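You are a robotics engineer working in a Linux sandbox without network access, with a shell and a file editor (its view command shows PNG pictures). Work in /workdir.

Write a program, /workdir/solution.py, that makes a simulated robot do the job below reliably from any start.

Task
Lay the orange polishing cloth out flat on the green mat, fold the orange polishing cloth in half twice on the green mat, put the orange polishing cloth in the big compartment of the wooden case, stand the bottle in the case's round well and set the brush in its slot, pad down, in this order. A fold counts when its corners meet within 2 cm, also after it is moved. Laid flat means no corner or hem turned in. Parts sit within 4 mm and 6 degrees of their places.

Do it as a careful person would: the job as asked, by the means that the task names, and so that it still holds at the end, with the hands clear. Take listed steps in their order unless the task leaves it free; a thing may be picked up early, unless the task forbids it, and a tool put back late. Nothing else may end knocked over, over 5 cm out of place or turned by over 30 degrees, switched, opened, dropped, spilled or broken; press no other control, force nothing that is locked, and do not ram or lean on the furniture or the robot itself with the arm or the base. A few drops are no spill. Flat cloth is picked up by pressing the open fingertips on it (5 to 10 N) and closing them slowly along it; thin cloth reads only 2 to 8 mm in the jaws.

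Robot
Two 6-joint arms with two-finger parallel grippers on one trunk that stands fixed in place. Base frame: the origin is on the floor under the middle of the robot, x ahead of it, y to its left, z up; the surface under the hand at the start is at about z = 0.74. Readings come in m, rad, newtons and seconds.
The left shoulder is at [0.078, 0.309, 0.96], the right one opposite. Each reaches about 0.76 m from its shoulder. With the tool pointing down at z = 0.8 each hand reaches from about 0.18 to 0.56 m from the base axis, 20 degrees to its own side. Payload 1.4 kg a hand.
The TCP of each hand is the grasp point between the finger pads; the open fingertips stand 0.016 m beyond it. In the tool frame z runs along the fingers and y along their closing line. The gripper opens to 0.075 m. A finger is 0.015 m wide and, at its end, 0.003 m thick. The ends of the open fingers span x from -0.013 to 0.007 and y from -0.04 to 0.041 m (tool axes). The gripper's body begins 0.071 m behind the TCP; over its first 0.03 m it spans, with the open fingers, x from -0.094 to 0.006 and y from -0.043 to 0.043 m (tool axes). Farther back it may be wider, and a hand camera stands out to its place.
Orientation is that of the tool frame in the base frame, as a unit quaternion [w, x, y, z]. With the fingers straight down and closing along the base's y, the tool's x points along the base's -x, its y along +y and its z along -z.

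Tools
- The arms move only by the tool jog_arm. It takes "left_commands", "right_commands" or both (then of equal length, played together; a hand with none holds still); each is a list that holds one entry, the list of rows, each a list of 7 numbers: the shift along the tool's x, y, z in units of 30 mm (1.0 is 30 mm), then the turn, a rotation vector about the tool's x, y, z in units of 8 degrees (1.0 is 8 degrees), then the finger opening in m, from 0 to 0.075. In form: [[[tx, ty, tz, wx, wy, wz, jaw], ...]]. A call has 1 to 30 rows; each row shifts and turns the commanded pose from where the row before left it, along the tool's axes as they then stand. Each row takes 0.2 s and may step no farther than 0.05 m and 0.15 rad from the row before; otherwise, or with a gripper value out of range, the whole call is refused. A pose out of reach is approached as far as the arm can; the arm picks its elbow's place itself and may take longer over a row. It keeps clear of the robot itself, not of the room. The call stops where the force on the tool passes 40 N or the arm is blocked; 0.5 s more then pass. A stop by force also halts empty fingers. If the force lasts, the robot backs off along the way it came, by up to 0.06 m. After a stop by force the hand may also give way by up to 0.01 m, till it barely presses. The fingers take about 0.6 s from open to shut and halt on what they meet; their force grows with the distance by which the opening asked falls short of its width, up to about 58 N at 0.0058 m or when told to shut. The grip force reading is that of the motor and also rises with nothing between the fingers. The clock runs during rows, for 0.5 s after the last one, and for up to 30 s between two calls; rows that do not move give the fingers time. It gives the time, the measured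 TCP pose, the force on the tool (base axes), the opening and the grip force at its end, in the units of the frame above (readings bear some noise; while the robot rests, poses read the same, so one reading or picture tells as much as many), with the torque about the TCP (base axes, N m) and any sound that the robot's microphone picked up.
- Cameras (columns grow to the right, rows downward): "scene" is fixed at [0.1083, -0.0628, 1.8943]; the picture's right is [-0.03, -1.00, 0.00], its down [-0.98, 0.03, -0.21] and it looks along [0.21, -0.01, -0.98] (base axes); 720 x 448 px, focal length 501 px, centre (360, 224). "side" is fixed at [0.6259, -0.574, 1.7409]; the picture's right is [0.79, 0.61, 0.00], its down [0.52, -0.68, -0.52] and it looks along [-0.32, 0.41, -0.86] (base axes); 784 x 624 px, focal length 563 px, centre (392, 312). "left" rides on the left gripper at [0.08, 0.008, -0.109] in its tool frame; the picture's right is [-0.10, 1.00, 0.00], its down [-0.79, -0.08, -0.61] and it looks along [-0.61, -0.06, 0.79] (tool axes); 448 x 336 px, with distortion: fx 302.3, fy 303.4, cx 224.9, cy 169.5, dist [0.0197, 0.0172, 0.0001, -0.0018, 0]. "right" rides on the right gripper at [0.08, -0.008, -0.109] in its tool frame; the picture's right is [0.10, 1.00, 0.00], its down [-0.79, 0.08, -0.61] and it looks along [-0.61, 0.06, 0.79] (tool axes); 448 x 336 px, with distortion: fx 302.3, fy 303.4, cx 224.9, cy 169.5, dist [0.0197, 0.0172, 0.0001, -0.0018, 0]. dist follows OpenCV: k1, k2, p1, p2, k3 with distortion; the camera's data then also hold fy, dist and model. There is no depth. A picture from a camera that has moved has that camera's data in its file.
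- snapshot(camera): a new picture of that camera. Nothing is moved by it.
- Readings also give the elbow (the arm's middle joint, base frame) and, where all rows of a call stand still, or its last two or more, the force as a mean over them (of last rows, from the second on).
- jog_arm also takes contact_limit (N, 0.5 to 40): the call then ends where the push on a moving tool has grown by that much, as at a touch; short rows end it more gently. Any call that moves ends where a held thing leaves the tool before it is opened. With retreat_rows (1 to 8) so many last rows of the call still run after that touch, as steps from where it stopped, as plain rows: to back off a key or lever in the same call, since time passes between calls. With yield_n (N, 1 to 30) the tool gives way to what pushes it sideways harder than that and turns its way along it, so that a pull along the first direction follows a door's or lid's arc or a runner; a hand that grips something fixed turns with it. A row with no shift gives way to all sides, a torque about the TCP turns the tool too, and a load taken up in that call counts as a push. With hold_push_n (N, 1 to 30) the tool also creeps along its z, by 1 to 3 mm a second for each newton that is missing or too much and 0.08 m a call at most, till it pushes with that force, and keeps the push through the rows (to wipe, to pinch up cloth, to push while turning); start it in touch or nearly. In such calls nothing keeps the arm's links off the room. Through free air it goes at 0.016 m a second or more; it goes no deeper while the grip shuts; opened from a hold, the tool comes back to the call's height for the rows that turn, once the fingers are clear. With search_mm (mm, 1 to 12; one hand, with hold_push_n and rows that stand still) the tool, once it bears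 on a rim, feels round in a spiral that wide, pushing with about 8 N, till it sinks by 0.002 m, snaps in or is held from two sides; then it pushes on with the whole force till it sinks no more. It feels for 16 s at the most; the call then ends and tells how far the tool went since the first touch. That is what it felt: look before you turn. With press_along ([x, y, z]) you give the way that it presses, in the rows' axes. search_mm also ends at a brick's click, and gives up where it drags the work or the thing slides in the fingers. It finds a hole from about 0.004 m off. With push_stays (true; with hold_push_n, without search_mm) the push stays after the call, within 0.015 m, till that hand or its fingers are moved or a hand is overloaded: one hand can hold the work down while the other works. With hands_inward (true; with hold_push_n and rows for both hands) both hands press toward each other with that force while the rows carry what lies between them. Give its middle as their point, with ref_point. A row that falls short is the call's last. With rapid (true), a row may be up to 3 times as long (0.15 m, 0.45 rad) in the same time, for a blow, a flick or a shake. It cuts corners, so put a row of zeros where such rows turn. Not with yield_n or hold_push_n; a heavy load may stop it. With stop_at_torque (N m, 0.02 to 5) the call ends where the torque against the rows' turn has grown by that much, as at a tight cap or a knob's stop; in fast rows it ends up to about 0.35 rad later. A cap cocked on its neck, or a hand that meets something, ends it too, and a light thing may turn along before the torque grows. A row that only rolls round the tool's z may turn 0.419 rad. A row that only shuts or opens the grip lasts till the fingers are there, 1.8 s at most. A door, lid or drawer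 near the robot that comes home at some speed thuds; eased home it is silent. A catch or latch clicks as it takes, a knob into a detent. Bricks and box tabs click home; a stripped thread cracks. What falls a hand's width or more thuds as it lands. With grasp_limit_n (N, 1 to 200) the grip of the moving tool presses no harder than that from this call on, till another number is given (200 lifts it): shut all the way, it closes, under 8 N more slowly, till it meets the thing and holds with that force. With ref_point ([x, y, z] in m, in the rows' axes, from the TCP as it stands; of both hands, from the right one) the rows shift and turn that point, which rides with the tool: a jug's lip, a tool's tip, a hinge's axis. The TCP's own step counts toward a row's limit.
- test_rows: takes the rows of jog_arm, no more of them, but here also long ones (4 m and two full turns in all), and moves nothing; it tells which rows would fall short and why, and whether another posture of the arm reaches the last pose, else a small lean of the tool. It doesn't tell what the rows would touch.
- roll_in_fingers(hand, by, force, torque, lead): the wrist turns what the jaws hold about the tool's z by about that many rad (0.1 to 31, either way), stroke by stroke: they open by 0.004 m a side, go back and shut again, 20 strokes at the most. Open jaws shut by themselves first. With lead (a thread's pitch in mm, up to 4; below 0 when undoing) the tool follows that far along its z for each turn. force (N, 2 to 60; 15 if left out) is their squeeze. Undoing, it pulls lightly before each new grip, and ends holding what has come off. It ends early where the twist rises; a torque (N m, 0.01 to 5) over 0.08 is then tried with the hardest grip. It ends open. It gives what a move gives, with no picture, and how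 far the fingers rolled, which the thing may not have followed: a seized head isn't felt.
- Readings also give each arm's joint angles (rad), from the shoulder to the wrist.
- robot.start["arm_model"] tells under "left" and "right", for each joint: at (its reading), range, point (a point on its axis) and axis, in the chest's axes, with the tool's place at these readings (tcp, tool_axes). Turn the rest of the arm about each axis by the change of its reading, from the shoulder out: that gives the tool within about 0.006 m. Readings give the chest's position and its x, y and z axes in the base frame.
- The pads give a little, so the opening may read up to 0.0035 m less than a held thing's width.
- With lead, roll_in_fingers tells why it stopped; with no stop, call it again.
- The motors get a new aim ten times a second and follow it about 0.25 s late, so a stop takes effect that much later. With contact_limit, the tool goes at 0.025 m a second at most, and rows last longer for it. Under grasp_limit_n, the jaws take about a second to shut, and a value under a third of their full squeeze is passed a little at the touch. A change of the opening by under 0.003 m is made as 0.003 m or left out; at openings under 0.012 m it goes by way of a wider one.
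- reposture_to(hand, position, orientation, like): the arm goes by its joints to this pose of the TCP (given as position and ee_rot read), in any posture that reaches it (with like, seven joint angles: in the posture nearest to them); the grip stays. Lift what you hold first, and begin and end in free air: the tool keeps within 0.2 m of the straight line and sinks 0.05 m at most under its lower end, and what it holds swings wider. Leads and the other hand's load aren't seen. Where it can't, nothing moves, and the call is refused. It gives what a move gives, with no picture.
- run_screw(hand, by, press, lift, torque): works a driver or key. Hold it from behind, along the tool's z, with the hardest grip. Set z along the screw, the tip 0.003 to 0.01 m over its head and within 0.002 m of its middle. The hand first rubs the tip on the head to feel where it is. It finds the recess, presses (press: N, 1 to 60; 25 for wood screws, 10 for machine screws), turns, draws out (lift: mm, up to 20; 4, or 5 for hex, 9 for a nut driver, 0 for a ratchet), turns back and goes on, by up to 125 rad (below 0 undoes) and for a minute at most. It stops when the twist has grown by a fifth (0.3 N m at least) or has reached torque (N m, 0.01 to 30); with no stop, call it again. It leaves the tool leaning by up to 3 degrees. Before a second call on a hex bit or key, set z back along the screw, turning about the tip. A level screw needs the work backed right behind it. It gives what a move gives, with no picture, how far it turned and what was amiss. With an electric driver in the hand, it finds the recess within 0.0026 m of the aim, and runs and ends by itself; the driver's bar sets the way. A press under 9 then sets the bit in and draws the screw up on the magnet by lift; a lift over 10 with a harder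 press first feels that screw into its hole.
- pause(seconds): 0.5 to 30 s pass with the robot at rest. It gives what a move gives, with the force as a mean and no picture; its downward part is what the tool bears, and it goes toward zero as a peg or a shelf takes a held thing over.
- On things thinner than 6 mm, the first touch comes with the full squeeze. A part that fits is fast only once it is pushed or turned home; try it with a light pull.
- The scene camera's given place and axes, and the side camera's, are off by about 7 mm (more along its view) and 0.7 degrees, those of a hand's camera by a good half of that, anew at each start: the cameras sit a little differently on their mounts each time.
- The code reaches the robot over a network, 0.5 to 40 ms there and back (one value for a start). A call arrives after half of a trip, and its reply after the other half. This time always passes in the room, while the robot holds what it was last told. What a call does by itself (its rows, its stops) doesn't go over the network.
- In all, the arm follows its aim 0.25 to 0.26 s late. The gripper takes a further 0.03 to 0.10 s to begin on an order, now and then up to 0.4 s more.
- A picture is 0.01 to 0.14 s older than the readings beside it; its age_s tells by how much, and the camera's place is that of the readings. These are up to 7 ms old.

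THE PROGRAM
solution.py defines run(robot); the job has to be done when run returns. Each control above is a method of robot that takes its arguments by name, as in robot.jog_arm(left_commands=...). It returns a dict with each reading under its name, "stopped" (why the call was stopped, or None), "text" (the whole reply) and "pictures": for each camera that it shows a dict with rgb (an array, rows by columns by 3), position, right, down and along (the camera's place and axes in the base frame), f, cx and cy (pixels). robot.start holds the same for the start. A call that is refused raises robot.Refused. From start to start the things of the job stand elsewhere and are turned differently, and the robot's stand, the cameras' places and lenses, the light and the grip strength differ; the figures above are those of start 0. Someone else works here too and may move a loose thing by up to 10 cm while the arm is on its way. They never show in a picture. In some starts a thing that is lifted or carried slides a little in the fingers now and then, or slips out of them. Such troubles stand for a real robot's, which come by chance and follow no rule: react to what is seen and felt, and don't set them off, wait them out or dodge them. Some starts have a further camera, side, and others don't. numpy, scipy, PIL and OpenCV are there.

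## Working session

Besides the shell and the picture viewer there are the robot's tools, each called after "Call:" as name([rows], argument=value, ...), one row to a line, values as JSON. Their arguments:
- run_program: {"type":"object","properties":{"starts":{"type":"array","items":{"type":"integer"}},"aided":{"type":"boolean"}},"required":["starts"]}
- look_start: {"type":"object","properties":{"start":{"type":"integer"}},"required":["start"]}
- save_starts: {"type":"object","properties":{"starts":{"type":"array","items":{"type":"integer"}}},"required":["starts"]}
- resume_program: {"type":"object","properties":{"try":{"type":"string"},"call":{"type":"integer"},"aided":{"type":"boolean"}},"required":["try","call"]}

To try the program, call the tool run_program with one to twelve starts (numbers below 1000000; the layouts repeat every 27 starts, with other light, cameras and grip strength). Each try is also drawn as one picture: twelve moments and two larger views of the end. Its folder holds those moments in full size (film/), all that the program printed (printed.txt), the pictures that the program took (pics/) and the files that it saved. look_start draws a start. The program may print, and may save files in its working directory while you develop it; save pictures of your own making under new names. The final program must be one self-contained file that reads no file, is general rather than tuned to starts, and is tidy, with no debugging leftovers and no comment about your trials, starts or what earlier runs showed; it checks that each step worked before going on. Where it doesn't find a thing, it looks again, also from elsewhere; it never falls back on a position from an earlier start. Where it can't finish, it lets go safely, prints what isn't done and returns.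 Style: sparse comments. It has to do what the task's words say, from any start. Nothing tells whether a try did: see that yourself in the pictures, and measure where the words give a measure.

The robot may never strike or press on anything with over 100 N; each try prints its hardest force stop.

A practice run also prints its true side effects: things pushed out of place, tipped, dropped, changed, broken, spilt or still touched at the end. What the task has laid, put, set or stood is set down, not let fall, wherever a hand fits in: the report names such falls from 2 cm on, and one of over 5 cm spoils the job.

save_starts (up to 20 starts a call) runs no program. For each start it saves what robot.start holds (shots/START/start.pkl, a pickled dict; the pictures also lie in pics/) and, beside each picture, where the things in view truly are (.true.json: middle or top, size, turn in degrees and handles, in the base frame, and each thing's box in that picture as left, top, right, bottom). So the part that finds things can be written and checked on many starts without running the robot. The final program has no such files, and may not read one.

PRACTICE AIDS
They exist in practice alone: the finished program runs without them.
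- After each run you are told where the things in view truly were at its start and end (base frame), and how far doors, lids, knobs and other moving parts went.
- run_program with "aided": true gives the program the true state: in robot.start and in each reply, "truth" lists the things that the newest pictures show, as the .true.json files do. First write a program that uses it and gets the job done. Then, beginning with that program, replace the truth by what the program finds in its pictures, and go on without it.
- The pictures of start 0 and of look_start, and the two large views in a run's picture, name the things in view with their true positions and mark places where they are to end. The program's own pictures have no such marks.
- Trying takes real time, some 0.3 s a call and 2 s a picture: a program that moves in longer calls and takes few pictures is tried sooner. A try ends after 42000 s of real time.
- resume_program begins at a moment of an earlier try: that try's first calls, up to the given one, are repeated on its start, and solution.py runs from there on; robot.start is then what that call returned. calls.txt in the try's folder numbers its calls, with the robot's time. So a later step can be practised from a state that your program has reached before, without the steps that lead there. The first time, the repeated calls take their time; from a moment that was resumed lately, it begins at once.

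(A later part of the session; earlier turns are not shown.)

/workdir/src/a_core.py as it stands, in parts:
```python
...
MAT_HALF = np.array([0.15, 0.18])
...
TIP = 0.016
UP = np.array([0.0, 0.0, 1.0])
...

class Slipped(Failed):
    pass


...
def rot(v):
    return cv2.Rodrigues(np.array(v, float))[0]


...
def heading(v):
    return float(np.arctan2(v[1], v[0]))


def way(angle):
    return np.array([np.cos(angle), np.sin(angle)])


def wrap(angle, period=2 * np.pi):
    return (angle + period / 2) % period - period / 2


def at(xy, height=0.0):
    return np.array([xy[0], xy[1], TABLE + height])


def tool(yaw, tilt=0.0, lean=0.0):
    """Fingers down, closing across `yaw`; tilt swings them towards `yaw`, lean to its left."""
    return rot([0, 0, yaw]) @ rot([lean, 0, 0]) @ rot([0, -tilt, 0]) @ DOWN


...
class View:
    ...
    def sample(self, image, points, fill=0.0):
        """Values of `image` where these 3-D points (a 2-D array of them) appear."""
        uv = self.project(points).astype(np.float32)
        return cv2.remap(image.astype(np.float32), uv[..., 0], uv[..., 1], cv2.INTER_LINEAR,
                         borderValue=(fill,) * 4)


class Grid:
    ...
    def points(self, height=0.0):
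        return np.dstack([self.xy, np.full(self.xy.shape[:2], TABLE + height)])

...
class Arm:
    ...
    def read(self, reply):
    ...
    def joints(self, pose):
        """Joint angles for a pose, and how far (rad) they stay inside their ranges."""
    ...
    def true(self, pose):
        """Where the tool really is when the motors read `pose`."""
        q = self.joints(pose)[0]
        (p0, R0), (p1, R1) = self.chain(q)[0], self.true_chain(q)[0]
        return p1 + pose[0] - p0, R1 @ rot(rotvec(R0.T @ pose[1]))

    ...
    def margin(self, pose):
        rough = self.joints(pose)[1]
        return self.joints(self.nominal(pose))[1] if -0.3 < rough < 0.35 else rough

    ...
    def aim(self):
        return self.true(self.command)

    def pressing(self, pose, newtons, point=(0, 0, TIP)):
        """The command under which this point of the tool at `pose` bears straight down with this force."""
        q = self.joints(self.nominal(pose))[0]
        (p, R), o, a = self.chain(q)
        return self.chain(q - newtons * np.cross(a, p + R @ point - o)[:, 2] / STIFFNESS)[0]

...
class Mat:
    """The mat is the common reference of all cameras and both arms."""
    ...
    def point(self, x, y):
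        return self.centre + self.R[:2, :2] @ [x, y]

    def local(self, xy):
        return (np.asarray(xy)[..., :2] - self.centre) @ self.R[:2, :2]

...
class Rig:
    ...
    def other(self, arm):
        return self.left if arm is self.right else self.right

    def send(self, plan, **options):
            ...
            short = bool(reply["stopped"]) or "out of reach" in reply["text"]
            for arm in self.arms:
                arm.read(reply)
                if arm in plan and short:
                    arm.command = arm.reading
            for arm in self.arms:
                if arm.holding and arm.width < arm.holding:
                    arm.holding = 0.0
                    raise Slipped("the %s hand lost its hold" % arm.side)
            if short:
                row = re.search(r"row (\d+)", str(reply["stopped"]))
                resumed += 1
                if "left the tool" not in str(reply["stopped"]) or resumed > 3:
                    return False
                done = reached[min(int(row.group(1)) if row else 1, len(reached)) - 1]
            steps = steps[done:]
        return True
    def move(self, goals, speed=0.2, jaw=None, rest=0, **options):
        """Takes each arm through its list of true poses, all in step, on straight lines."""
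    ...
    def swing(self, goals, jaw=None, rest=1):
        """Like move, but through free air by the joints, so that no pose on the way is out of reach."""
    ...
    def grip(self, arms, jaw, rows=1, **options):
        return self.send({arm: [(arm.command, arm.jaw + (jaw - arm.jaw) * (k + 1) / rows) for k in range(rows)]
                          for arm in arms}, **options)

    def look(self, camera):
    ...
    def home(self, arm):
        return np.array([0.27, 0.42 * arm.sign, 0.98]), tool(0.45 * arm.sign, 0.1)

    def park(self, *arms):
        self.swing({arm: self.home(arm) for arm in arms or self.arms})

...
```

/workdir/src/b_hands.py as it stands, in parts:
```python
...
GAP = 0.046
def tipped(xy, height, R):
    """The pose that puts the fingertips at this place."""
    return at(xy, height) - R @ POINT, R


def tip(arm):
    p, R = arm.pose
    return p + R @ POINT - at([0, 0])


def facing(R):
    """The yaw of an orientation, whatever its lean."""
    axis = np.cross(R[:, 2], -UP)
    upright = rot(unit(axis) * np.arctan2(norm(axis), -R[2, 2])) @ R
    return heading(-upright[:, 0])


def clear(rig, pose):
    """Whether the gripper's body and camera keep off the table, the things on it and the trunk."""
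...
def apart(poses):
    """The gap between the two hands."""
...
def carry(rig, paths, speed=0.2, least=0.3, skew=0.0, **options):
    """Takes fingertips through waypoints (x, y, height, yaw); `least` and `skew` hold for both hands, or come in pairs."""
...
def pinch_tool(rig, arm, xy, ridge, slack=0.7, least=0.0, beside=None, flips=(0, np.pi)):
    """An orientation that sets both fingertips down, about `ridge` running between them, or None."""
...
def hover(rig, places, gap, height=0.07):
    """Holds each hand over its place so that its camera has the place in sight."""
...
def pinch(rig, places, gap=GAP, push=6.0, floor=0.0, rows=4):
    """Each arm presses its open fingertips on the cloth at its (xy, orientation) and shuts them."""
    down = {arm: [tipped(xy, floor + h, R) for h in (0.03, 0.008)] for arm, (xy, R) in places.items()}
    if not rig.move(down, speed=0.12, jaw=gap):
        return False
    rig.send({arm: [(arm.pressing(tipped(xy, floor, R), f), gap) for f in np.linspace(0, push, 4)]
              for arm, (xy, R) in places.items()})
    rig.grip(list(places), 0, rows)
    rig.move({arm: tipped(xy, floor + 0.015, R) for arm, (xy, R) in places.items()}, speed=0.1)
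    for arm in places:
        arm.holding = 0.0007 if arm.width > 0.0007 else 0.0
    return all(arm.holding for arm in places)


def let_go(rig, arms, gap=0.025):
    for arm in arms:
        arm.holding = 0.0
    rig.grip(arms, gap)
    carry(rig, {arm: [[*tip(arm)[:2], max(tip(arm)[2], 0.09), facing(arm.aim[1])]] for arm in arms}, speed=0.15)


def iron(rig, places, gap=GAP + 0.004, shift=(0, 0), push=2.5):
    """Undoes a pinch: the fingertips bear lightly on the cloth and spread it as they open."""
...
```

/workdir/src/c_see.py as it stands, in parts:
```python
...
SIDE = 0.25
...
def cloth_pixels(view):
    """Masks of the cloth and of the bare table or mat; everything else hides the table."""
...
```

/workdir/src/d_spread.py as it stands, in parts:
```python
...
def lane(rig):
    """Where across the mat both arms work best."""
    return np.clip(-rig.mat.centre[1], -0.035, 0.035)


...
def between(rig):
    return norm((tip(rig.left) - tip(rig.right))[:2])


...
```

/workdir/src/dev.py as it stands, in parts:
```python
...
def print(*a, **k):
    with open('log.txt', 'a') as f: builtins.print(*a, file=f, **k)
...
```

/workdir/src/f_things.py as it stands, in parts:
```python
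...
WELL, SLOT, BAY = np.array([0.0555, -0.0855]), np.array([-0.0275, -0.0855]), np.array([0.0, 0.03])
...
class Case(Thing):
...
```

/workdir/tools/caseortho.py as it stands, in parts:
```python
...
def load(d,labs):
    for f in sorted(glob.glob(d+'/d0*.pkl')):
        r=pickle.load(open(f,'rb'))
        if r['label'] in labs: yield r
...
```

```bash
cd /workdir && cat src/f_things.py src/g_stow.py; cat /tmp/h.py; cat tools/build.py; cat src/exp19.py
```

```text
# ---------------------------------------------------------------- seeing the case, the bottle and the brush

TRAY, FLOOR, FRAME, RIM = 0.005, 0.010, 0.0205, 0.031
WELL, SLOT, BAY = np.array([0.0555, -0.0855]), np.array([-0.0275, -0.0855]), np.array([0.0, 0.03])
TRAY_CENTRE, TRAY_HALF = np.array([0.0, 0.042]), np.array([0.0975, 0.1675])


def circle(radius, z, centre=(0, 0), count=24):
    a = np.linspace(0, 2 * np.pi, count + 1)
    return np.c_[centre[0] + radius * np.cos(a), centre[1] + radius * np.sin(a), np.full(len(a), z)]


def frame(half, z, centre=(0, 0)):
    signs = np.array([(1, 1), (-1, 1), (-1, -1), (1, -1), (1, 1)])
    return np.c_[signs * half + centre, np.full(5, z)]


def segments(line):
    return np.stack([line[:-1], line[1:]], 1)


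def turned_to(edges, eye, side):
    """The edges of a level ring whose inner (1) or outer (-1) side faces the eye."""
    return edges[side * cross(edges[:, 1] - edges[:, 0], eye - edges[:, 0]) > 0]


def silhouette(points, eye):
    hull = ConvexHull(points)
    front = hull.equations @ np.r_[eye, 1] > 0
    face, corner = np.nonzero(front[:, None] & ~front[hull.neighbors])
    return points[np.stack([hull.simplices[face, corner - 1], hull.simplices[face, corner - 2]], 1)]


class Thing:
    """A rigid thing of known shape, whose pose is found by laying its edges on those in pictures."""
    spacing = 0.003

    def __init__(self, p, R=np.eye(3)):
        self.p, self.R = np.array(p, float), R
        self.score = self.faintest = self.cover = self.sunk = 0.0

    def point(self, xy):
        return (self.p + self.R[:, :2] @ xy)[:2]

    def local(self, xy):
        return (np.asarray(xy)[:2] - self.p[:2]) @ self.R[:2, :2]

    def contrast(self, step):
        return np.linalg.norm(step, axis=2)

    def probes(self, view, pixels):
        eye = (view.pos - self.p) @ self.R
        ends = self.edges(eye)
        run = np.r_[0, np.cumsum(np.linalg.norm(ends[:, 1] - ends[:, 0], axis=1))]
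        marks = np.arange(self.spacing / 2, run[-1], self.spacing)
        i = np.searchsorted(run, marks) - 1
        along = unit(ends[i, 1] - ends[i, 0])
        P = ends[i, 0] + along * (marks - run[i])[:, None]
        across = unit(np.cross(along, P - eye)) * np.linalg.norm(P - eye, axis=1, keepdims=True) * pixels / view.K[0, 0]
        weight = np.linalg.norm(np.cross(along, unit(P - eye)), axis=1) * (P[:, 2] >= self.sunk)
        return np.vstack([P + across, P - across]), weight / weight.sum()

    def fit(self, view, shift, turn=0.0, rise=0.0, tilt=0.0):
        """Searches round the present pose, drawing ever closer round the best of many trials."""
        random = np.random.default_rng(0)
        doubt, moved = np.array([shift, shift, rise, tilt, tilt, turn]), np.zeros(6)
        spread = np.diag(doubt)
        for pixels in (2.0,) * 4 + (1.4,) * 3 + (1.0,) * 4:
            trials = np.vstack([np.zeros(6), random.normal(size=(400, 6)) @ spread])
            p, R = self.p + trials[:, :3], Rotation.from_rotvec(trials[:, 3:]).as_matrix() @ self.R
            probes, weight = self.probes(view, pixels)
            seen = view.sample(view.tones(pixels), p[:, None] + probes @ R.transpose(0, 2, 1), np.nan)
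            step = self.contrast(seen[:, :len(weight)] - seen[:, len(weight):])
            step = step / (step + 0.25)
            self.cover = np.isfinite(step[0]) @ weight
            cost = 0.004 * (self.cover + 0.01) * (((moved + trials) / (doubt + 1e-9)) ** 2).sum(1)
            best = np.argsort(cost - np.nan_to_num(step, nan=0.3) @ weight)[:16]
            self.p, self.R, moved = p[best[0]], R[best[0]], moved + trials[best[0]]
            spread = np.linalg.qr(np.vstack([(trials[best] - trials[best[0]]) / 5, 0.3 * spread]))[1]
        shown = np.isfinite(step[best[0]]) & (weight > 0)
        self.score = self.faintest = 0.0
        if weight[shown].sum() > 0.05:
            self.score = np.average(step[best[0], shown], weights=weight[shown])
            self.faintest = np.percentile(np.nan_to_num(step[best[0], weight > 0], nan=0.3), 15)
        return self

    def colour(self, view, points):
        """The median colour, as against the table's, at these points."""
        return np.median(view.sample(chroma(view.rgb) - view.wood, (self.p + points @ self.R.T)[None])[0], 0)


class Case(Thing):
    spacing = 0.004

    def contrast(self, step):
        return np.maximum(step @ [-0.6, -0.3, -0.7], 0)

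    def edges(self, eye):
        bay, floor = (segments(frame((0.083, 0.083), z, BAY)) for z in (RIM, FLOOR))
        top, foot = (segments(frame((0.091, 0.121), z)) for z in (RIM, TRAY))
        small = frame((0.083, 0.0275), RIM, (0, WELL[1])), frame((0.049, 0.016), FRAME, SLOT), circle(0.0177, RIM, WELL)
        return np.vstack([bay, turned_to(floor, eye, 1), turned_to(top, eye, 1), turned_to(foot, eye, -1),
                          *map(segments, small)])


class Bottle(Thing):
    name, handle, gap, mouth = "bottle", 0.058, OPEN, RIM
    toe, lean, play = np.array([-0.017, 0, 0]), np.array([0, -0.2, 0]), np.array([0.0032, 0, 0])
    body = np.vstack([circle(r, z) for r, z in ((0.0145, 0), (0.01675, 0.002), (0.01675, 0.0667), (0.0095, 0.0775))])
    cap = np.vstack([circle(0.01025, 0.0775), circle(0.01025, 0.0985)])
    bulk = np.vstack([body, cap])

    def edges(self, eye):
        rings = np.vstack([segments(circle(0.017, z)) for z in (0.0156, 0.0512, 0.059)])
        in_sight = (rings[:, 0, :2] * (eye - rings[:, 0])[:, :2]).sum(1) > 0
        return np.vstack([silhouette(self.body, eye), silhouette(self.cap, eye), rings[in_sight]])

    def shows(self, view):
        band = circle(0.017, 0.055)
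        band = band[(band[:, :2] * unit((view.pos - self.p) @ self.R)[:2]).sum(1).argsort()[-7:]]
        print('      band', self.colour(view, band), '%.2f %.2f' % (self.score, self.faintest))  # DEV
        return self.score > 0.47 and self.colour(view, band)[1] < -0.7


class Brush(Thing):
    name, handle, gap, mouth = "brush", 0.029, 0.05, FRAME
    toe, lean, play = np.array([-0.048, -0.015, 0]), np.array([0.2, -0.2, 0]), np.array([0.006, 0.0035, 0])
    bulk = np.vstack([frame(half, z) for half, z in (
        ((0.048, 0.015), 0), ((0.0465, 0.015), 0.026), ((0.0465, 0.0124), 0.029), ((0.044, 0.01), 0.0302))])

    def edges(self, eye):
        return np.vstack([silhouette(self.bulk, eye), turned_to(segments(frame((0.0475, 0.0143), 0.006)), eye, -1)])

    def shows(self, view):
        red, yellow, light = self.colour(view, np.linspace((-0.04, 0, 0.03), (0.04, 0, 0.03), 9))
        print('      back %.2f %.2f %.2f  %.2f %.2f' % (red, yellow, light, self.score, self.faintest))  # DEV
        return self.score > 0.5 and self.faintest > 0.25 and abs(red - 0.3 * yellow) < 0.12 and yellow > -0.2


def patches(grid, mask, size, rim, count):
    """The likeliest places and yaws of a rectangle that is filled by the mask and stands apart from the rest of it."""
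    kernel = Grid((0, 0), int((norm(size) / 2 + rim) / grid.step + 1) * grid.step, grid.step)
    yaws, scores = np.arange(-np.pi / 2, np.pi / 2, np.pi / 36), []
    for yaw in yaws:
        over = (np.abs(kernel.xy @ rot([0, 0, yaw])[:2, :2]) - np.array(size) / 2).max(-1)
        inner, outer = over < 0, (over > 0) & (over < rim)
        scores.append(cv2.filter2D(mask.astype(np.float32), -1, inner / inner.sum() - outer / outer.sum()))
    best = np.max(scores, 0)
    peaks = np.argwhere((best == ndi.maximum_filter(best, 9)) & (best > 0))
    peaks = sorted(map(tuple, peaks), key=lambda c: -best[c])[:count]
    return [(grid.xy[c], yaws[np.argmax([s[c] for s in scores])], best[c]) for c in peaks]


def plan_view(rig, view, height):
    grid = Grid(rig.mat.point(0, 0.25), 0.52, 0.004)
    return grid, np.moveaxis(view.sample(chroma(view.rgb) - view.wood, grid.points(height), np.nan), -1, 0)


def support(rig, xy):
    """The height at which a thing stands at this place."""
    local = rig.case.local(xy)
    if norm(local - WELL) < 0.006 or (np.abs(local - SLOT) < 0.006).all() or (np.abs(local - BAY) < 0.075).all():
        return FLOOR
    return TRAY if (np.abs(local - TRAY_CENTRE) < TRAY_HALF).all() else 0.0


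def find_case(rig, views):
    found = []
    for view in views:
        grid, (red, yellow, light) = plan_view(rig, view, FRAME)
        felt = (light < -0.55) & (red > -0.4) | (red > 0.15)
        found += [Case(at(xy), rot([0, 0, yaw + flip])).fit(view, 0.005, 0.03) for flip in (0, np.pi)
                  for xy, yaw, fill in patches(grid, felt, (0.182, 0.242), 0.016, 2) if fill > 0.35]
    return max((c for c in found if c.cover > 0.7 and c.score > 0.36), key=lambda c: c.score, default=None)


def find_brush(rig, view):
    grid, (red, yellow, light) = plan_view(rig, view, 0.03)
    even = ndi.morphological_gradient(np.nan_to_num(light), 2) < 0.15
    wood = (np.abs(red - 0.3 * yellow) < 0.1) & (yellow > -0.15) & (light > -0.6)
    return [Brush(at(xy, support(rig, xy)), rot([0, 0, yaw])).fit(view, 0.004, 0.06)
            for xy, yaw, fill in patches(grid, wood * (0.6 + 0.4 * even), (0.094, 0.028), 0.012, 6) if fill > 0.1]


def find_bottle(rig, view):
    grid, (red, yellow, light) = plan_view(rig, view, 0.062)
    blue = np.nan_to_num(np.clip(np.minimum(-red, -yellow) / 0.15 - 1.5, 0, 1.5) * (light > -0.8))
    return [Bottle(at(xy, support(rig, xy))).fit(view, 0.007)
            for xy, _, fill in patches(grid, blue, (0.025, 0.025), 0.012, 4) if fill > 0.15]


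# ---------------------------------------------------------------- stowing the bottle and the brush

def inspect(rig, arm, point, height=0.15):
    """A picture from the hand, taken as steeply over the point as the arm can."""
    for tilt in np.arange(-0.1, 1.0, 0.05):
        R = tool(arm.bearing(point), tilt)
        sight, p = R @ unit([-0.42, 0, 1]), point - R @ arm.lens
        pose = p + sight * (TABLE + height - (p + R @ POINT)[2]) / sight[2], R
        if arm.margin(pose) > 0.1 and clear(rig, pose):
            break
    rig.swing({arm: pose})
    return rig.look(arm)


def vantages(rig):
    """Ever new sets of pictures: from the fixed cameras, then from the hand at several places."""
    for spot in (None, None, (0, 0.3), (0, 0.5), (0.15, 0.55), (0.15, 0.3), None):
        if spot is None:
            rig.park()
            yield rig.overview() + [rig.look(rig.left)]
        else:
            yield [inspect(rig, rig.left, at(rig.mat.point(*spot)), 0.22)]


def locate_case(rig):
    for views in vantages(rig):
        rig.case = find_case(rig, views)
        if rig.case:
            rig.obstacles = [(rig.case.point(TRAY_CENTRE), np.abs(rig.case.R[:2, :2]) @ TRAY_HALF, 0.035)]
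            return views
    raise Failed("the case is not to be seen")


def locate(rig, kind):
    """The thing as the hand's camera shows it from close by."""
    find = find_bottle if kind is Bottle else find_brush
    for views in chain([locate_case(rig)], vantages(rig)):
        found = sorted((t for view in views for t in find(rig, view)), key=lambda t: -t.score - t.faintest)
        for thing in found[:2]:
            tell(rig, 'coarse', thing)  # DEV
            view = inspect(rig, rig.left, thing.p + thing.R[:, 2] * 0.03)
            thing.fit(view, 0.006, 0.06)
            tell(rig, 'close', thing, view)  # DEV
            if thing.shows(view) or thing.fit(view, 0.005, 0.1, 0.005, 0.12).shows(view):
                return thing
    raise Failed("the %s is not to be seen" % kind.name)


def settle(rig, arm, pose, within, **options):
    """Goes to the pose and makes up for what the soft joints leave."""
    if not rig.move({arm: pose}, rest=1, **options):
        return False
    for _ in range(4):
        (p, R), miss = arm.aim, pose[0] - arm.pose[0]
        if norm(miss * [1, 1, 0.4]) < within or norm(miss) > 0.008:
            break
        rig.move({arm: (p + 0.8 * miss, R)}, rest=1)
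    print('     settle', _, np.round((pose[0] - arm.pose[0]) * 1000, 1))  # DEV
    return norm(pose[0] - arm.pose[0]) < 0.005


def holding(thing, hold):
    """The tool's pose for this pose of the thing; `hold` is the tool's pose in the thing's frame."""
    return thing.p + thing.R @ hold[0], thing.R @ hold[1]


def hold_of(thing, pose):
    return thing.R.T @ (pose[0] - thing.p), thing.R.T @ pose[1]


def held(kind, hold, pose):
    R = pose[1] @ hold[1].T
    return kind(pose[0] - R @ hold[0], R)


def raised(pose, height):
    return pose[0] + UP * height, pose[1]


def upright(rig, kind, xy, height):
    yaw = rig.left.bearing(xy) if kind is Bottle else wrap(heading(rig.case.R[:, 0]), np.pi)
    return kind(at(xy, height), rot([0, 0, yaw]))


def berth(rig, kind, height=FLOOR):
    return upright(rig, kind, rig.case.point(WELL if kind is Bottle else SLOT), height)


def route(rig, thing, detour):
    """Poses on the way to the berth; the detour leads low round the case instead of over the cloth."""
    kind, (x, y) = type(thing), rig.case.local(thing.p)
    if detour and kind is Bottle and (y > 0.135 or x > 0.11):
        stops = [(x, y, 0.022), (0.128, min(y, 0.25), 0.022), (0.128, WELL[1], 0.022), (0.128, WELL[1], 0.046)]
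        stops = [upright(rig, kind, rig.case.point(stop[:2]), stop[2]) for stop in stops]
        return stops + [berth(rig, kind, 0.046)]
    return [kind(at(thing.p, 0.06), thing.R), berth(rig, kind, 0.06), berth(rig, kind, 0.046)]


def plan_grasp(rig, thing):
    """A hold, and a route, that the arm can keep from end to end."""
    arm, kind = rig.left, type(thing)
    ahead = way(arm.bearing(thing.p))
    if kind is Bottle:
        side = unit(np.cross(thing.R[:, 2], np.r_[ahead, 0]))
        thing.R = np.c_[np.cross(side, thing.R[:, 2]), side, thing.R[:, 2]]
    elif thing.R[:2, 0] @ ahead < 0:
        thing.R = thing.R @ rot([0, 0, np.pi])
    for detour, most in ((True, 0.75), (False, 1.0)):
        stops = route(rig, thing, detour)
        for tilt in np.arange(0.3, most, 0.05):
            hold = UP * kind.handle, tool(0, tilt)
            if min(arm.margin(holding(t, hold)) for t in [thing, berth(rig, kind), *stops]) > 0.13:
                print('   tilt', tilt, detour)  # DEV
                return hold, detour
    raise Failed("the %s is out of reach" % kind.name)


def pick(rig, thing, hold):
    """Grips the thing, making sure on the way that it is still there; returns the hold as it came out."""
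    arm = rig.left
    for back, go in ((0.075, rig.swing), (0.03, rig.move)):
        p, R = holding(thing, hold)
        go({arm: (p - R[:, 2] * back, R)}, jaw=thing.gap, rest=1)
        view = rig.look(arm)
        thing.fit(view, 0.004, 0.03 * isinstance(thing, Brush))
        tell(rig, 'near', thing, view)  # DEV
        if not thing.shows(view):
            return None
    if not settle(rig, arm, holding(thing, hold), 0.0015, speed=0.06):
        return None
    rig.grip([arm], 0, 2, grasp_limit_n=25)
    print('   width', arm.width, arm.grip)  # DEV
    view = rig.look(arm)
    thing.fit(view, 0.002, 0.02 * isinstance(thing, Brush))
    tell(rig, 'gripped', thing, view)  # DEV
    if not (0.026 < arm.width < 0.036 and thing.shows(view)):
        return None
    arm.holding = 0.02
    return hold_of(thing, arm.pose)


def review(rig, kind, hold):
    """Looks at the held thing over its berth: corrects the case's pose and returns the hold as it now is."""
    view = rig.look(rig.left)
    tell(rig, 'expected', held(kind, hold, view.tool))  # DEV
    near, far = (held(kind, hold, view.tool).fit(view, 0.001 * k, 0.01 * (kind is Brush), 0.004 * k, 0.03 * k)
                 for k in (1, 3))
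    thing = far if far.score > near.score + 0.08 else near
    tell(rig, 'carried', thing, view)  # DEV
    view.hide(thing.p + thing.bulk @ thing.R.T)
    rig.case.fit(view, 0.003, 0.005)
    tell(rig, 'case', rig.case)  # DEV
    return hold_of(thing, view.tool) if thing.shows(view) and rig.case.score > 0.3 else None


def leaning(goal, shift, height, roll, pitch):
    """The thing over its berth, its toe dipped and shifted towards the nearest walls."""
    R = goal.R @ rot(goal.lean * [0, pitch, 0]) @ rot(goal.lean * [roll, 0, 0])
    toe = goal.p + goal.R @ (goal.toe - goal.play * shift) + UP * (goal.mouth - FLOOR + height)
    return type(goal)(toe - R @ goal.toe, R)


def insert(rig, kind, hold):
    """Dips one edge of the held thing into its berth, sets it against the wall, rights it and lets it down."""
    arm, goal, depth = rig.left, berth(rig, kind), kind.mouth - FLOOR
    above, entered = (-1, 0.003, 1, 1, 0), (0, -0.01, 0, 0, 1.2)
    settle(rig, arm, holding(leaning(goal, *above[:4]), hold), 0.001, speed=0.08)
    slack = (arm.aim[0] - arm.pose[0]) * [1, 1, 0]

    def follow(*path):
        steps = []
        for *stage, push in np.vstack([np.linspace(a, b, 4)[1:] for a, b in zip(path, path[1:])]):
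            p, R = holding(leaning(goal, *stage), hold)
            steps.append((arm.pressing((p + slack * stage[3], R), push, -hold[0] @ hold[1]), 0))
        rig.send({arm: steps + steps[-1:]})
        print('      path', np.round(1000 * (held(kind, hold, arm.pose).p - goal.p), 1), arm.force)  # DEV
        return held(kind, hold, arm.pose).p[2] - goal.p[2]

    return (follow(above, (-1, -0.005, 1, 1, 1.2), (0.75, -0.006, 1, 1, 1.2), (0.65, -0.007, 0, 1, 1.2),
                   (0.5, -0.009, 0, 0.3, 1.2), entered) < depth - 0.004
            and follow(entered, (-0.35, -depth - 0.004, 0, 0, 1.5)) < 0.004)


def withdraw(rig, kind):
    arm = rig.left
    arm.holding = 0.0
    rig.grip([arm], 0.041, 2, grasp_limit_n=200)
    rig.move({arm: raised(arm.pose, 0.03)}, speed=0.08)
    here = tip(arm)
    rig.move({arm: reach(rig, arm, here[:2], 0.13, facing(arm.aim[1]), np.arccos(-arm.aim[1][2, 2]))}, jaw=kind.gap)


def is_stowed(rig, kind):
    view = inspect(rig, rig.left, berth(rig, kind, 0.04).p)
    thing = berth(rig, kind)
    thing.sunk = kind.mouth - FLOOR
    shown = thing.fit(view, 0.004, 0.03 * (kind is Brush)).shows(view)
    tell(rig, 'end', thing, view)  # DEV
    view.hide(thing.p + thing.bulk @ thing.R.T)
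    rig.case.fit(view, 0.004, 0.01)
    tell(rig, 'case', rig.case)  # DEV
    goal = berth(rig, kind)
    print('      off', np.round(1000 * (thing.p - goal.p), 1))  # DEV
    return shown and norm(thing.p - goal.p) < 0.0035 and (kind is Bottle or norm(thing.R[:, 0] - goal.R[:, 0]) < 0.07)


def stow(rig, kind):
    arm = rig.left
    for _ in range(8):
        thing = locate(rig, kind)
        if norm(thing.p - berth(rig, kind).p) < 0.008 and is_stowed(rig, kind):
            return
        hold, detour = plan_grasp(rig, thing)
        try:
            hold = pick(rig, thing, hold)
            if hold:
                stops = route(rig, thing, detour)
                rig.move({arm: [holding(stop, hold) for stop in stops]}, speed=0.13, rest=1)
                say(rig, 'over')  # DEV
                for _ in range(3):
                    seen = review(rig, kind, hold)
                    if seen and insert(rig, kind, seen):
                        break
                    rig.move({arm: holding(berth(rig, kind, 0.046), seen or hold)}, speed=0.08, rest=1)
                else:
                    back = [holding(stop, seen or hold) for stop in stops[::-1] + [thing]]
                    rig.move({arm: back}, speed=0.13, rest=1)
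        except Slipped:
            print('SLIPPED')  # DEV
            hold = None
        withdraw(rig, kind)
        if hold and is_stowed(rig, kind):
            say(rig, 'stowed')  # DEV
            return
    raise Failed("the %s would not go into its place" % kind.name)
import sys,pickle,numpy as np,json,glob
src=''.join(open(f'/workdir/src/{p}.py').read() for p in ('a_core','b_hands'))
exec(src)
start=pickle.load(open('/workdir/shots/0/start.pkl','rb'))
class RB: pass
rb=RB(); rb.start=start
rig=Rig(rb); L,R=rig.arms
import sys,pickle,base64,glob
# build.py part part ... [@run:n ...]
res=[];parts=[]
for a in sys.argv[1:]:
    if a[0]=='@':
        d,n=a[1:].split(':');n=int(n)
        res.append((n,pickle.load(open(f'/workdir/runs/{d}/state.pkl','rb'))[n]))
    else: parts+=('a_core b_hands c_see d_spread e_fold f_things g_stow dev'.split() if a=='ALL' else [a])
s=''.join(open(f'/workdir/src/{p}.py').read() for p in parts)
if 'dev' in parts: s+='\nRESUME = '+(repr(base64.b64encode(pickle.dumps(res))) if res else 'None')+'\n'
compile(s,'solution.py','exec')
open('/workdir/solution.py','w').write(s)
def main(robot):
    rig = begin(robot)
    stow(rig, Bottle)
    stow(rig, Brush)
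    rig.park()
```

```bash
cd /workdir && cat > /tmp/lay.py <<'E'
import json,glob,numpy as np
for s in range(27):
    T={}
    for f in glob.glob(f'shots/{s}/pics/*.true.json'):
        j=json.load(open(f))
        for x in (j if isinstance(j,list) else j.get('things',j.get('truth',[]))): T[x['name']]=x
    m=np.array(T['green mat']['top'])[:2]; c=np.array(T['wooden case']['centre'])[:2]
    f=lambda n:(np.round((np.array(T[n]['centre'])[:2]-c)*1000).astype(int).tolist() if n in T else None)
    print(s,m.round(3),'case',np.round((c-m)*1000).astype(int),T['wooden case']['yaw'],'bottle',f('cleaner bottle'),'brush',f('record brush'))
print(T.keys())
E
python3 /tmp/lay.py; cat /tmp/g6.py
```

```text
0 [ 0.475 -0.155] case [-40 323] -90.0 bottle [65, 267] brush [-36, 164]
1 [ 0.525 -0.155] case [-40 323] -90.0 bottle [69, 253] brush [-36, 164]
2 [ 0.525 -0.005] case [-40 323] -90.0 bottle [55, 229] brush [-36, 164]
3 [ 0.525 -0.155] case [-40 323] -90.0 bottle [91, 252] brush [-36, 164]
4 [ 0.475 -0.155] case [-40 323] -90.0 bottle [65, 280] brush [-36, 164]
5 [0.475 0.045] case [-40 323] -90.0 bottle [60, 278] brush [-36, 164]
6 [ 0.475 -0.105] case [-40 323] -90.0 bottle [64, 269] brush [-36, 164]
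7 [ 0.525 -0.155] case [-40 323] -90.0 bottle [43, 270] brush [-36, 164]
8 [ 0.425 -0.055] case [-40 323] -90.0 bottle [68, 275] brush [-36, 164]
9 [ 0.525 -0.105] case [-40 323] -90.0 bottle [1, 278] brush [-36, 164]
10 [ 0.475 -0.105] case [-40 323] -90.0 bottle [60, 164] brush [-36, 164]
11 [ 0.475 -0.105] case [-40 323] -90.0 bottle [9, 270] brush [-36, 164]
12 [ 0.475 -0.005] case [-40 323] -90.0 bottle [37, 265] brush [-36, 164]
13 [ 0.475 -0.105] case [-40 323] -90.0 bottle [97, 247] brush [-36, 164]
14 [ 0.525 -0.055] case [-40 323] -90.0 bottle [38, 275] brush [-36, 164]
15 [ 0.475 -0.055] case [-40 323] -90.0 bottle [90, 277] brush [-36, 164]
16 [ 0.425 -0.105] case [-40 323] -90.0 bottle [64, 271] brush [-36, 164]
17 [ 0.525 -0.055] case [-40 323] -90.0 bottle [-14, 281] brush [-36, 164]
18 [ 0.525 -0.105] case [-40 323] -90.0 bottle [65, 271] brush [-36, 164]
19 [ 0.475 -0.155] case [-40 323] -90.0 bottle [1, 255] brush [-36, 164]
20 [ 0.425 -0.005] case [-40 323] -90.0 bottle [83, 253] brush [-36, 164]
21 [ 0.575 -0.055] case [-40 323] -90.0 bottle [50, 250] brush [-36, 164]
22 [ 0.525 -0.055] case [-40 323] -90.0 bottle [50, 260] brush [-36, 164]
23 [ 0.525 -0.105] case [-40 323] -90.0 bottle [40, 258] brush [-36, 164]
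24 [ 0.475 -0.055] case [-40 323] -90.0 bottle [63, 244] brush [-36, 164]
25 [ 0.475 -0.105] case [-40 323] -90.0 bottle [-13, 260] brush [-36, 164]
26 [ 0.525 -0.155] case [-40 323] -90.0 bottle [60, 164] brush [-36, 164]
dict_keys(['orange polishing cloth', 'green mat', 'big compartment of the wooden case', 'cleaner bottle', 'record brush', 'cleaning job tray', 'wooden case'])
import sys,pickle,numpy as np,json,glob
src=''.join(open(f'/workdir/src/{p}.py').read() for p in ('a_core','b_hands'))
exec(src)
start=pickle.load(open('/workdir/shots/0/start.pkl','rb'))
class RB: pass
rb=RB(); rb.start=start
rig=Rig(rb); L,R=rig.arms
def setup(m):
    rig.mat=Mat(np.array(m),0.0); rig.obstacles=[(np.array(m)+[-0.04,0.365],np.array([0.0975,0.1675]),0.035)]
for m in ((0.575,-0.055),(0.525,-0.155),(0.525,-0.005),(0.475,0.045),(0.425,-0.055)):
    setup(m); print(m)
    for psi in (0,0.25):
      xs=max(m[0]-0.02,min(0.47,m[0]+0.02))
      for dy in (-0.12,-0.085,-0.05,-0.015,0.02,0.05):
        c=np.array([xs,m[1]+dy]); l=way(psi+np.pi/2)
        o=['R %.2f'%R.margin(tipped(c+0.008*l,0,tool(psi+np.pi/2,0.6))),'%.2f'%R.margin(tipped(c+0.008*l,0.06,tool(psi+np.pi/2,0.45))),'L']
        for t in (0.66,0.75,0.84):
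            p=tipped(c+0.098*l,0.028,tool(psi-np.pi/2,t)); o.append('%.2f%s'%(L.margin(p),'' if clear(rig,p) else 'x'))
        print('  psi',psi,'dy',dy,*o)
```

```bash
cd /workdir && cp -r src src_bak_060 && python3 - <<'E'
import re
p='src/a_core.py'; s=open(p).read()
s=s.replace('''class Slipped(Failed):
    pass
''','''class Setback(Failed):
    """A step went wrong in a way that another try may mend."""


def must(done, what="a move was cut short"):
    if not done:
        raise Setback(what)
''')
s=s.replace('raise Slipped("the %s hand lost its hold" % arm.side)','raise Setback("the %s hand lost its hold" % arm.side)')
open(p,'w').write(s)
for p in ('src/d_spread.py','src/g_stow.py'):
    s=open(p).read().replace('Slipped','Setback'); open(p,'w').write(s)
E
cat > src/e_fold.py <<'E'


# ---------------------------------------------------------------- folding and packing the cloth

FLAT, STRIP, SQUARE = (SIDE, SIDE), (SIDE, SIDE / 2), (SIDE / 2, SIDE / 2)
PSI, CY, CD = 0.1, -0.16, -0.09  # DEV


def unmoved(rig, arm, shape):
    """Whether the hand's camera still finds the cloth where the survey did."""
    view = rig.look(arm)
    cloth, bare = (view.sample(mask, shape.grid.points(0.004)) > 0.5 for mask in cloth_pixels(view))
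    depth = ndi.distance_transform_edt(shape.mask) - ndi.distance_transform_edt(~shape.mask)
    depth *= shape.grid.step
    wrong = bare & (depth > 0.012) | cloth & (depth < -0.012) & (depth > -0.03)
    print('   unmoved', arm.side, int(wrong.sum() * shape.grid.step ** 2 * 1e6))  # DEV
    return wrong.sum() * shape.grid.step ** 2 < 0.0005


def pinch_middle(rig, shape, places):
    must(hover(rig, places, GAP) and all(unmoved(rig, arm, shape) for arm in places), "the cloth has been moved")
    if not pinch(rig, places, GAP, 7.0, rows=8):
        iron(rig, places)
        raise Setback("the pinch missed the cloth")


def fold_once(rig, shape):
    """Both hands lift the cloth by its middle line, give it a quarter turn and lay one half on the other."""
    mat, places = rig.mat, {}
    centre, yaw, _ = shape.misfit(FLAT)
    for arm, inset, least in ((rig.left, 0.014, 0.15), (rig.right, 0.028, 0.0)):
        xy = centre + arm.sign * way(yaw + np.pi / 2) * (SIDE / 2 - inset)
        R = pinch_tool(rig, arm, xy, yaw - np.pi / 2, 0.3, least, rig.home(rig.other(arm)), [0])
        must(R is not None, "the cloth is out of reach")
        places[arm], arm.body = (xy, R), wrap(yaw - facing(R))
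    pinch_middle(rig, shape, places)
    say(rig, 'pinched1')  # DEV
    span = between(rig) + 0.006

    def go(path, **options):
        must(carry(rig, {arm: [[*(xy + arm.sign * span / 2 * way(turn + np.pi / 2)), height, turn - arm.body]
                               for xy, height, turn in path] for arm in rig.arms},
                   least=(0.6, 0.2), skew=(-0.65, 0), **options))

    crease = mat.point(np.clip(0.48 - mat.centre[0], -0.02, -0.003), np.clip(CY - mat.centre[1], CD, 0.0) + 0.015)
    turn = mat.yaw + np.pi / 2 + PSI
    middle = (tip(rig.left) + tip(rig.right))[:2] / 2
    go([(middle, 0.135, yaw)], speed=0.1)
    go([(middle + (crease + 0.18 * way(turn) - middle) * t, 0.135, yaw + (turn - yaw) * t)
        for t in np.linspace(0, 1, 9)[1:]], speed=0.12, rest=4)
    say(rig, 'hang1')  # DEV
    arc = (0.165, 0.105), (0.11, 0.09), (0.06, 0.06), (0.025, 0.03), (0, 0.008)
    go([(crease + s * way(turn), height, turn) for s, height in arc], speed=0.1, rest=1)
    say(rig, 'down1')  # DEV
    unclasp(rig, rig.arms, 0.02)
    go([(crease - s * way(turn), height, turn) for s, height in ((0.035, 0.01), (0.045, 0.07))], speed=0.08)


def fold_twice(rig, shape):
    """The right hand raises the strip's middle to a ridge and the left grips that; as one, they lay half on half."""
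    left, right, mat = rig.left, rig.right, rig.mat
    centre, yaw, _ = shape.misfit(STRIP)
    ahead, across = way(yaw), way(yaw + np.pi / 2)
    crease = centre - across * (SIDE / 4 - 0.008)
    spot = crease + 0.09 * across
    tilt = next((t for t in np.arange(0.84, 0.6, -0.02) if clear(rig, tipped(spot, 0.028, tool(yaw - np.pi / 2, t)))), 0.6)
    print('   tilt L %.2f' % tilt)  # DEV
    R = tool(yaw - np.pi / 2, tilt)
    ridge = {left: tipped(spot, 0.028, R), right: tipped(crease, 0.06, tool(yaw + np.pi / 2, 0.45 + 0.5 * (0.84 - tilt)))}
    must(all(arm.margin(pose) > 0.03 for arm, pose in ridge.items()), "the cloth is out of reach")
    pinch_middle(rig, shape, {right: (crease, tool(yaw + np.pi / 2, 0.6))})
    must(rig.move({right: ridge[right]}, speed=0.08))
    must(rig.swing({left: tipped(spot + 0.04 * across, 0.09, R)}, jaw=0.06))
    must(rig.move({left: [tipped(spot + 0.015 * across, 0.05, R), ridge[left]]}, speed=0.1, rest=1))
    all3(rig, 'f'); say(rig, 'ridge')  # DEV
    rig.grip([left], 0, 6)
    must(clasps(left), "the left hand missed the ridge")
    say(rig, 'both')  # DEV
    middle = (tip(left) + tip(right)) / 2
    level = rot(0.26 * np.r_[ahead, 0])
    holds = {arm: (level @ (arm.pose[0] - at(middle, middle[2]) + arm.sign * 0.001 * np.r_[across, 0]),
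                   level @ arm.pose[1]) for arm in rig.arms}

    def pair(xy, height, least):
        options = []
        for lean in np.arange(least, 0.75, 0.05):
            T = rot(-lean * np.r_[across, 0])
            poses = {arm: (at(xy, height) + T @ p, T @ R) for arm, (p, R) in holds.items()}
            options.append((min(0.12, *(arm.margin(pose) for arm, pose in poses.items())), poses))
        return max(options, key=lambda option: option[0])[1]

    def go(path, **options):
        poses = [pair(*stop) for stop in path]
        must(rig.move({arm: [stop[arm] for stop in poses] for arm in rig.arms}, **options))

    end = mat.point(np.clip(0.38 - mat.centre[0], -0.115, -0.05), np.clip(mat.local(middle)[1] - 0.125 * ahead[1], -0.1, 0.1))
    go([(middle, 0.065, 0.0), (middle, 0.125, 0.3), (end + 0.17 * ahead, 0.125, 0.3)], speed=0.1, rest=2)
    say(rig, 'hang2')  # DEV
    arc = (0.165, 0.1), (0.11, 0.09), (0.06, 0.06), (0.025, 0.03), (0, 0.012)
    go([(end + s * ahead, height, 0.3) for s, height in arc], speed=0.1, rest=1)
    all3(rig, 'f'); say(rig, 'down2')  # DEV
    unclasp(rig, rig.arms, 0.024)
    go([(end - s * ahead, height, 0.3) for s, height in ((0.035, 0.018), (0.045, 0.07))], speed=0.08)


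def pack(rig, shape):
    """The left hand gets a finger under the second crease and lays the cloth in the bay, tail first."""
    arm, stack, gap = rig.left, 0.006, 0.05
    centre, yaw, _ = shape.misfit(SQUARE)
    ahead = way(yaw)
    inner = centre + ahead * (np.percentile((shape.ring - centre) @ ahead, 10) + gap - 0.008)
    square = wrap(heading(rig.case.R[:, 0]), np.pi)

    def closing(width, tilt, rise=0.0):
        lean = np.arcsin(min(stack / (width + 0.003), 0.55))
        R, toe = tool(yaw - np.pi / 2, tilt, lean), np.array([min(0.005, 0.04 * tilt - 0.003), width / 2, TIP])
        return (at(inner, min(stack, np.sin(lean) * (width + 0.003)) + rise) - R @ toe, R), toe

    def over_bay(path, tilt):
        return [tipped(rig.case.point(BAY) + x * way(square) + 0.004 * way(square + np.pi / 2), height,
                       tool(square - np.pi / 2, tilt, lean)) for x, height, lean in path]

    def bearing(width, push):
        pose, toe = closing(width, tilt)
        return arm.pressing(pose, push, toe)

    tilt = max(np.arange(0, 0.55, 0.05), key=lambda t: min(0.12, *(arm.margin(closing(w, t)[0]) for w in (gap, 0.006))))
    print('   tilt pack %.2f' % tilt)  # DEV
    must(arm.margin(closing(gap, tilt)[0]) > 0.03, "the cloth is out of reach")
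    must(hover(rig, {arm: (centre, tool(yaw - np.pi / 2, tilt))}, gap) and unmoved(rig, arm, shape), "the cloth has been moved")
    must(rig.move({arm: [closing(gap, tilt, rise)[0] for rise in (0.04, 0.006)]}, speed=0.1))
    rig.send({arm: [(bearing(gap, push), gap) for push in (0, 2.5, 5, 5)]
              + [(bearing(width, 5), width) for width in np.arange(gap - 0.004, 0.011, -0.004)]
              + [(bearing(0.006, 5), 0)] * 2})
    say(rig, 'shut')  # DEV
    must(clasps(arm), "the left hand missed the crease")
    here = tip(arm)[:2]
    must(rig.move({arm: [tipped(here + s * ahead, height, tool(yaw - np.pi / 2, tilt, lean))
                         for s, height, lean in ((0, 0.03, 0.5), (0.05, 0.135, 0.45), (0.05, 0.16, 0.5))]}, speed=0.1))
    all3(rig, 'f'); say(rig, 'hang3')  # DEV
    must(rig.move({arm: over_bay([(0.11, 0.16, 0.7), (0.11, 0.115, 0.7)], tilt)}, speed=0.15, rest=2))
    arc = (0.065, 0.105, 0.55), (0.015, 0.072, 0.4), (-0.02, 0.042, 0.3), (-0.043, 0.024, 0.3)
    must(rig.move({arm: over_bay(arc, tilt)}, speed=0.1, rest=1))
    all3(rig, 'f'); say(rig, 'down3')  # DEV
    unclasp(rig, [arm], 0.018)
    rig.move({arm: over_bay([(-0.055, 0.026, 0.3), (-0.075, 0.045, 0.3), (-0.075, 0.1, 0.3)], tilt)}, speed=0.08)
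E
python3 - <<'E'
p='/workdir/src/b_hands.py'; s=open(p).read()
s=s.replace('''    for arm in places:
        arm.holding = 0.0007 if arm.width > 0.0007 else 0.0
    return all(arm.holding for arm in places)


def let_go(rig, arms, gap=0.025):
    for arm in arms:
        arm.holding = 0.0
    rig.grip(arms, gap)
    carry(rig, {arm: [[*tip(arm)[:2], max(tip(arm)[2], 0.09), facing(arm.aim[1])]] for arm in arms}, speed=0.15)
''','''    return all([clasps(arm) for arm in places])


def clasps(arm):
    """Whether there is cloth in the shut jaws; if so, each move from now on watches that it stays."""
    arm.holding = 0.0007 if arm.width > 0.0007 else 0.0
    return bool(arm.holding)


def unclasp(rig, arms, gap):
    for arm in arms:
        arm.holding = 0.0
    rig.grip(arms, gap, 2)


def back_off(rig, arms):
    """Draws each hand back along its fingers and up."""
    poses = {arm: arm.aim for arm in arms if tip(arm)[2] < 0.13}
    if poses:
        rig.swing({arm: (p - 0.04 * R[:, 2] + UP * max(0.01, 0.06 - tip(arm)[2]), R) for arm, (p, R) in poses.items()})


def let_go(rig, arms, gap=0.025):
    unclasp(rig, arms, gap)
    back_off(rig, arms)
''')
open(p,'w').write(s)
E
cat > tools/dry.py <<'E'
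import sys,pickle,numpy as np,re
src=''.join(open(f'/workdir/src/{p}.py').read() for p in 'a_core b_hands c_see d_spread e_fold f_things g_stow'.split())
exec(src)
import builtins
notes=[]
def print(*a): notes.append(' '.join(map(str,a)).strip())
def all3(*a): pass
def keep(*a,**k): pass
def unmoved(*a): return True
def must(ok,what=''):
    if not ok: notes.append('MUST '+what)
start=pickle.load(open('/workdir/shots/0/start.pkl','rb'))
class RB: pass
rb=RB(); rb.start=start
MATS=[(0.475,-0.155),(0.525,-0.155),(0.525,-0.005),(0.475,0.045),(0.475,-0.105),(0.425,-0.055),(0.525,-0.105),(0.475,-0.005),(0.525,-0.055),(0.475,-0.055),(0.425,-0.105),(0.425,-0.005),(0.575,-0.055)]
log=[]; cur=[]
def say(rig,what,*a,**k):
    if cur:
        c=np.array(cur); log.append((what,c[:,0].min(),c[:,1].min(),c[:,2].min(),c[:,3].min())); cur.clear()
class Dry(Rig):
    def send(s,plan,**o):
        for i in range(max(map(len,plan.values()))):
            for a,st in plan.items():
                a.command,a.jaw=st[min(i,len(st)-1)]; a.reading=a.command; a.width=max(a.jaw,0.002)
            cur.append([*(a.joints(a.command)[1] if a in plan else 9 for a in s.arms),apart({a:a.aim for a in s.arms}),min(clear(s,a.aim) for a in s.arms)])
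        return True
class Sh:
    def __init__(s,c,yaw,size):
        s.c,s.yaw=np.array(c),yaw; h=np.array(size)/2
        t=np.linspace(-1,1,30); s.ring=s.c+np.vstack([np.c_[t*h[0],0*t+k*h[1]] for k in(1,-1)]+[np.c_[0*t+k*h[0],t*h[1]] for k in (1,-1)])@rot([0,0,yaw])[:2,:2].T
    def misfit(s,size): return s.c,s.yaw,0.003
def setup(m):
    rig=Dry(rb); rig.mat=Mat(np.array(m),0.0); rig.case=Case(at(np.array(m)+[-0.04,0.323]))
    rig.obstacles=[(np.array(m)+[-0.04,0.365],np.array([0.0975,0.1675]),0.035)]
    rig.park(); cur.clear(); log.clear(); notes.clear()
    return rig
def chain_all(m,only=''):
    rig=setup(m); marks={}
    global say
    old=say
    def say(rig,what,*a,**k):
        marks[what]=(tip(rig.left)+tip(rig.right))[:2]/2; old(rig,what)
    fold_once(rig,Sh(rig.mat.point(-0.008,lane(rig)),0,FLAT)); back_off(rig,rig.arms); rig.park(); say(rig,'free1')
    c=marks['down1']+way(PSI+np.pi/2)*(0.0625-0.015)+0.007*way(PSI)
    s=Sh(c,PSI,STRIP); notes.append('strip %s'%np.round(1000*(np.abs(rig.mat.local(s.ring)).max(0)-MAT_HALF)))
    fold_twice(rig,s); back_off(rig,rig.arms); rig.park(); say(rig,'free2')
    c=marks['down2']+way(PSI)*(0.0625-0.018)+0.0095*way(PSI+np.pi/2)
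    s=Sh(c,PSI,SQUARE); notes.append('sq %s'%np.round(1000*(np.abs(rig.mat.local(s.ring)).max(0)-MAT_HALF)))
    pack(rig,s); back_off(rig,rig.arms); rig.park(); say(rig,'free3')
    say=old
    builtins.print(m,'; '.join(notes))
    bad=['%s L%.2f R%.2f a%d%s'%(w,min(l,.99),min(r,.99),1000*a,'' if c else ' X') for w,l,r,a,c in log if min(l,r)<0.095 or a<0.012 or not c]
    if bad: builtins.print('      ',' | '.join(bad))
if __name__=='__main__':
    for a in sys.argv[1:]: exec(a)
    for m in MATS: chain_all(m)
E
time python3 tools/dry.py
```

```text
(0.475, -0.155) strip [-19. -47.]; tilt L 0.64; sq [-30. -62.]; tilt pack 0.15
       pinched1 L0.08 R0.33 a5 | hang1 L0.13 R0.13 a-6 | ridge L0.31 R0.32 a31 X | down2 L0.13 R0.41 a33 X | free2 L0.31 R0.31 a33 X
(0.525, -0.155) strip [ -2. -47.]; tilt L 0.64; sq [-10. -62.]; tilt pack 0.25
       pinched1 L0.10 R0.28 a43 X | hang1 L0.15 R0.12 a5 | ridge L0.21 R0.29 a31 X | down2 L0.16 R0.42 a33 X | free2 L0.31 R0.31 a33 X
(0.525, -0.005) strip [ -2. -78.]; tilt L 0.84; sq [-10. -76.]; tilt pack 0.00
       hang1 L0.22 R0.12 a-15 | ridge L0.36 R0.23 a44 X
(0.475, 0.045) strip [-19. -78.]; tilt L 0.84; sq [-30. -76.]; tilt pack 0.00
       hang1 L0.38 R0.12 a-12 | ridge L0.36 R0.28 a44 X
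(0.475, -0.105) strip [-19. -97.]; tilt L 0.64; sq [ -30. -111.]; tilt pack 0.15
       pinched1 L0.22 R0.32 a7 | hang1 L0.25 R0.12 a-8 | ridge L0.31 R0.32 a31 X | down2 L0.13 R0.41 a33 X | free2 L0.31 R0.31 a33 X
(0.425, -0.055) strip [-19. -78.]; tilt L 0.84; sq [-75. -76.]; tilt pack 0.10
       hang1 L0.45 R0.12 a-6
(0.525, -0.105) strip [ -2. -97.]; tilt L 0.64; sq [ -10. -111.]; tilt pack 0.25
       pinched1 L0.12 R0.23 a26 X | hang1 L0.17 R0.13 a-7 | ridge L0.21 R0.29 a31 X | down2 L0.16 R0.42 a33 X | free2 L0.31 R0.31 a33 X
(0.475, -0.005) strip [-19. -78.]; tilt L 0.84; sq [-30. -76.]; tilt pack 0.00
       hang1 L0.37 R0.13 a-11 | ridge L0.37 R0.33 a44 X
(0.525, -0.055) strip [ -2. -78.]; tilt L 0.84; sq [-10. -76.]; tilt pack 0.20
       hang1 L0.19 R0.12 a-12 | ridge L0.34 R0.28 a44 X
(0.475, -0.055) strip [-19. -78.]; tilt L 0.84; sq [-30. -76.]; tilt pack 0.10
       hang1 L0.34 R0.13 a-8 | ridge L0.37 R0.33 a44 X
(0.425, -0.105) strip [-19. -97.]; tilt L 0.64; sq [ -75. -111.]; tilt pack 0.15
       pinched1 L0.33 R0.33 a7 | hang1 L0.38 R0.13 a-6 | down2 L0.15 R0.42 a33 X | free2 L0.31 R0.31 a33 X
(0.425, -0.005) strip [-19. -78.]; tilt L 0.84; sq [-75. -76.]; tilt pack 0.00
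       hang1 L0.48 R0.12 a-8 | ridge L0.37 R0.34 a44 XTraceback (most recent call last):
  File "/workdir/tools/dry.py", line 56, in <module>
    for m in MATS: chain_all(m)
                   ~~~~~~~~~^^^
  File "/workdir/tools/dry.py", line 43, in chain_all
    fold_once(rig,Sh(rig.mat.point(-0.008,lane(rig)),0,FLAT)); back_off(rig,rig.arms); rig.park(); say(rig,'free1')
    ~~~~~~~~~^^^^^^^^^^^^^^^^^^^^^^^^^^^^^^^^^^^^^^^^^^^^^^^^
  File "<string>", line 1179, in fold_once
  File "<string>", line 619, in facing
TypeError: 'NoneType' object is not subscriptable

real	0m15.665s
user	0m15.631s
sys	0m0.077s
```

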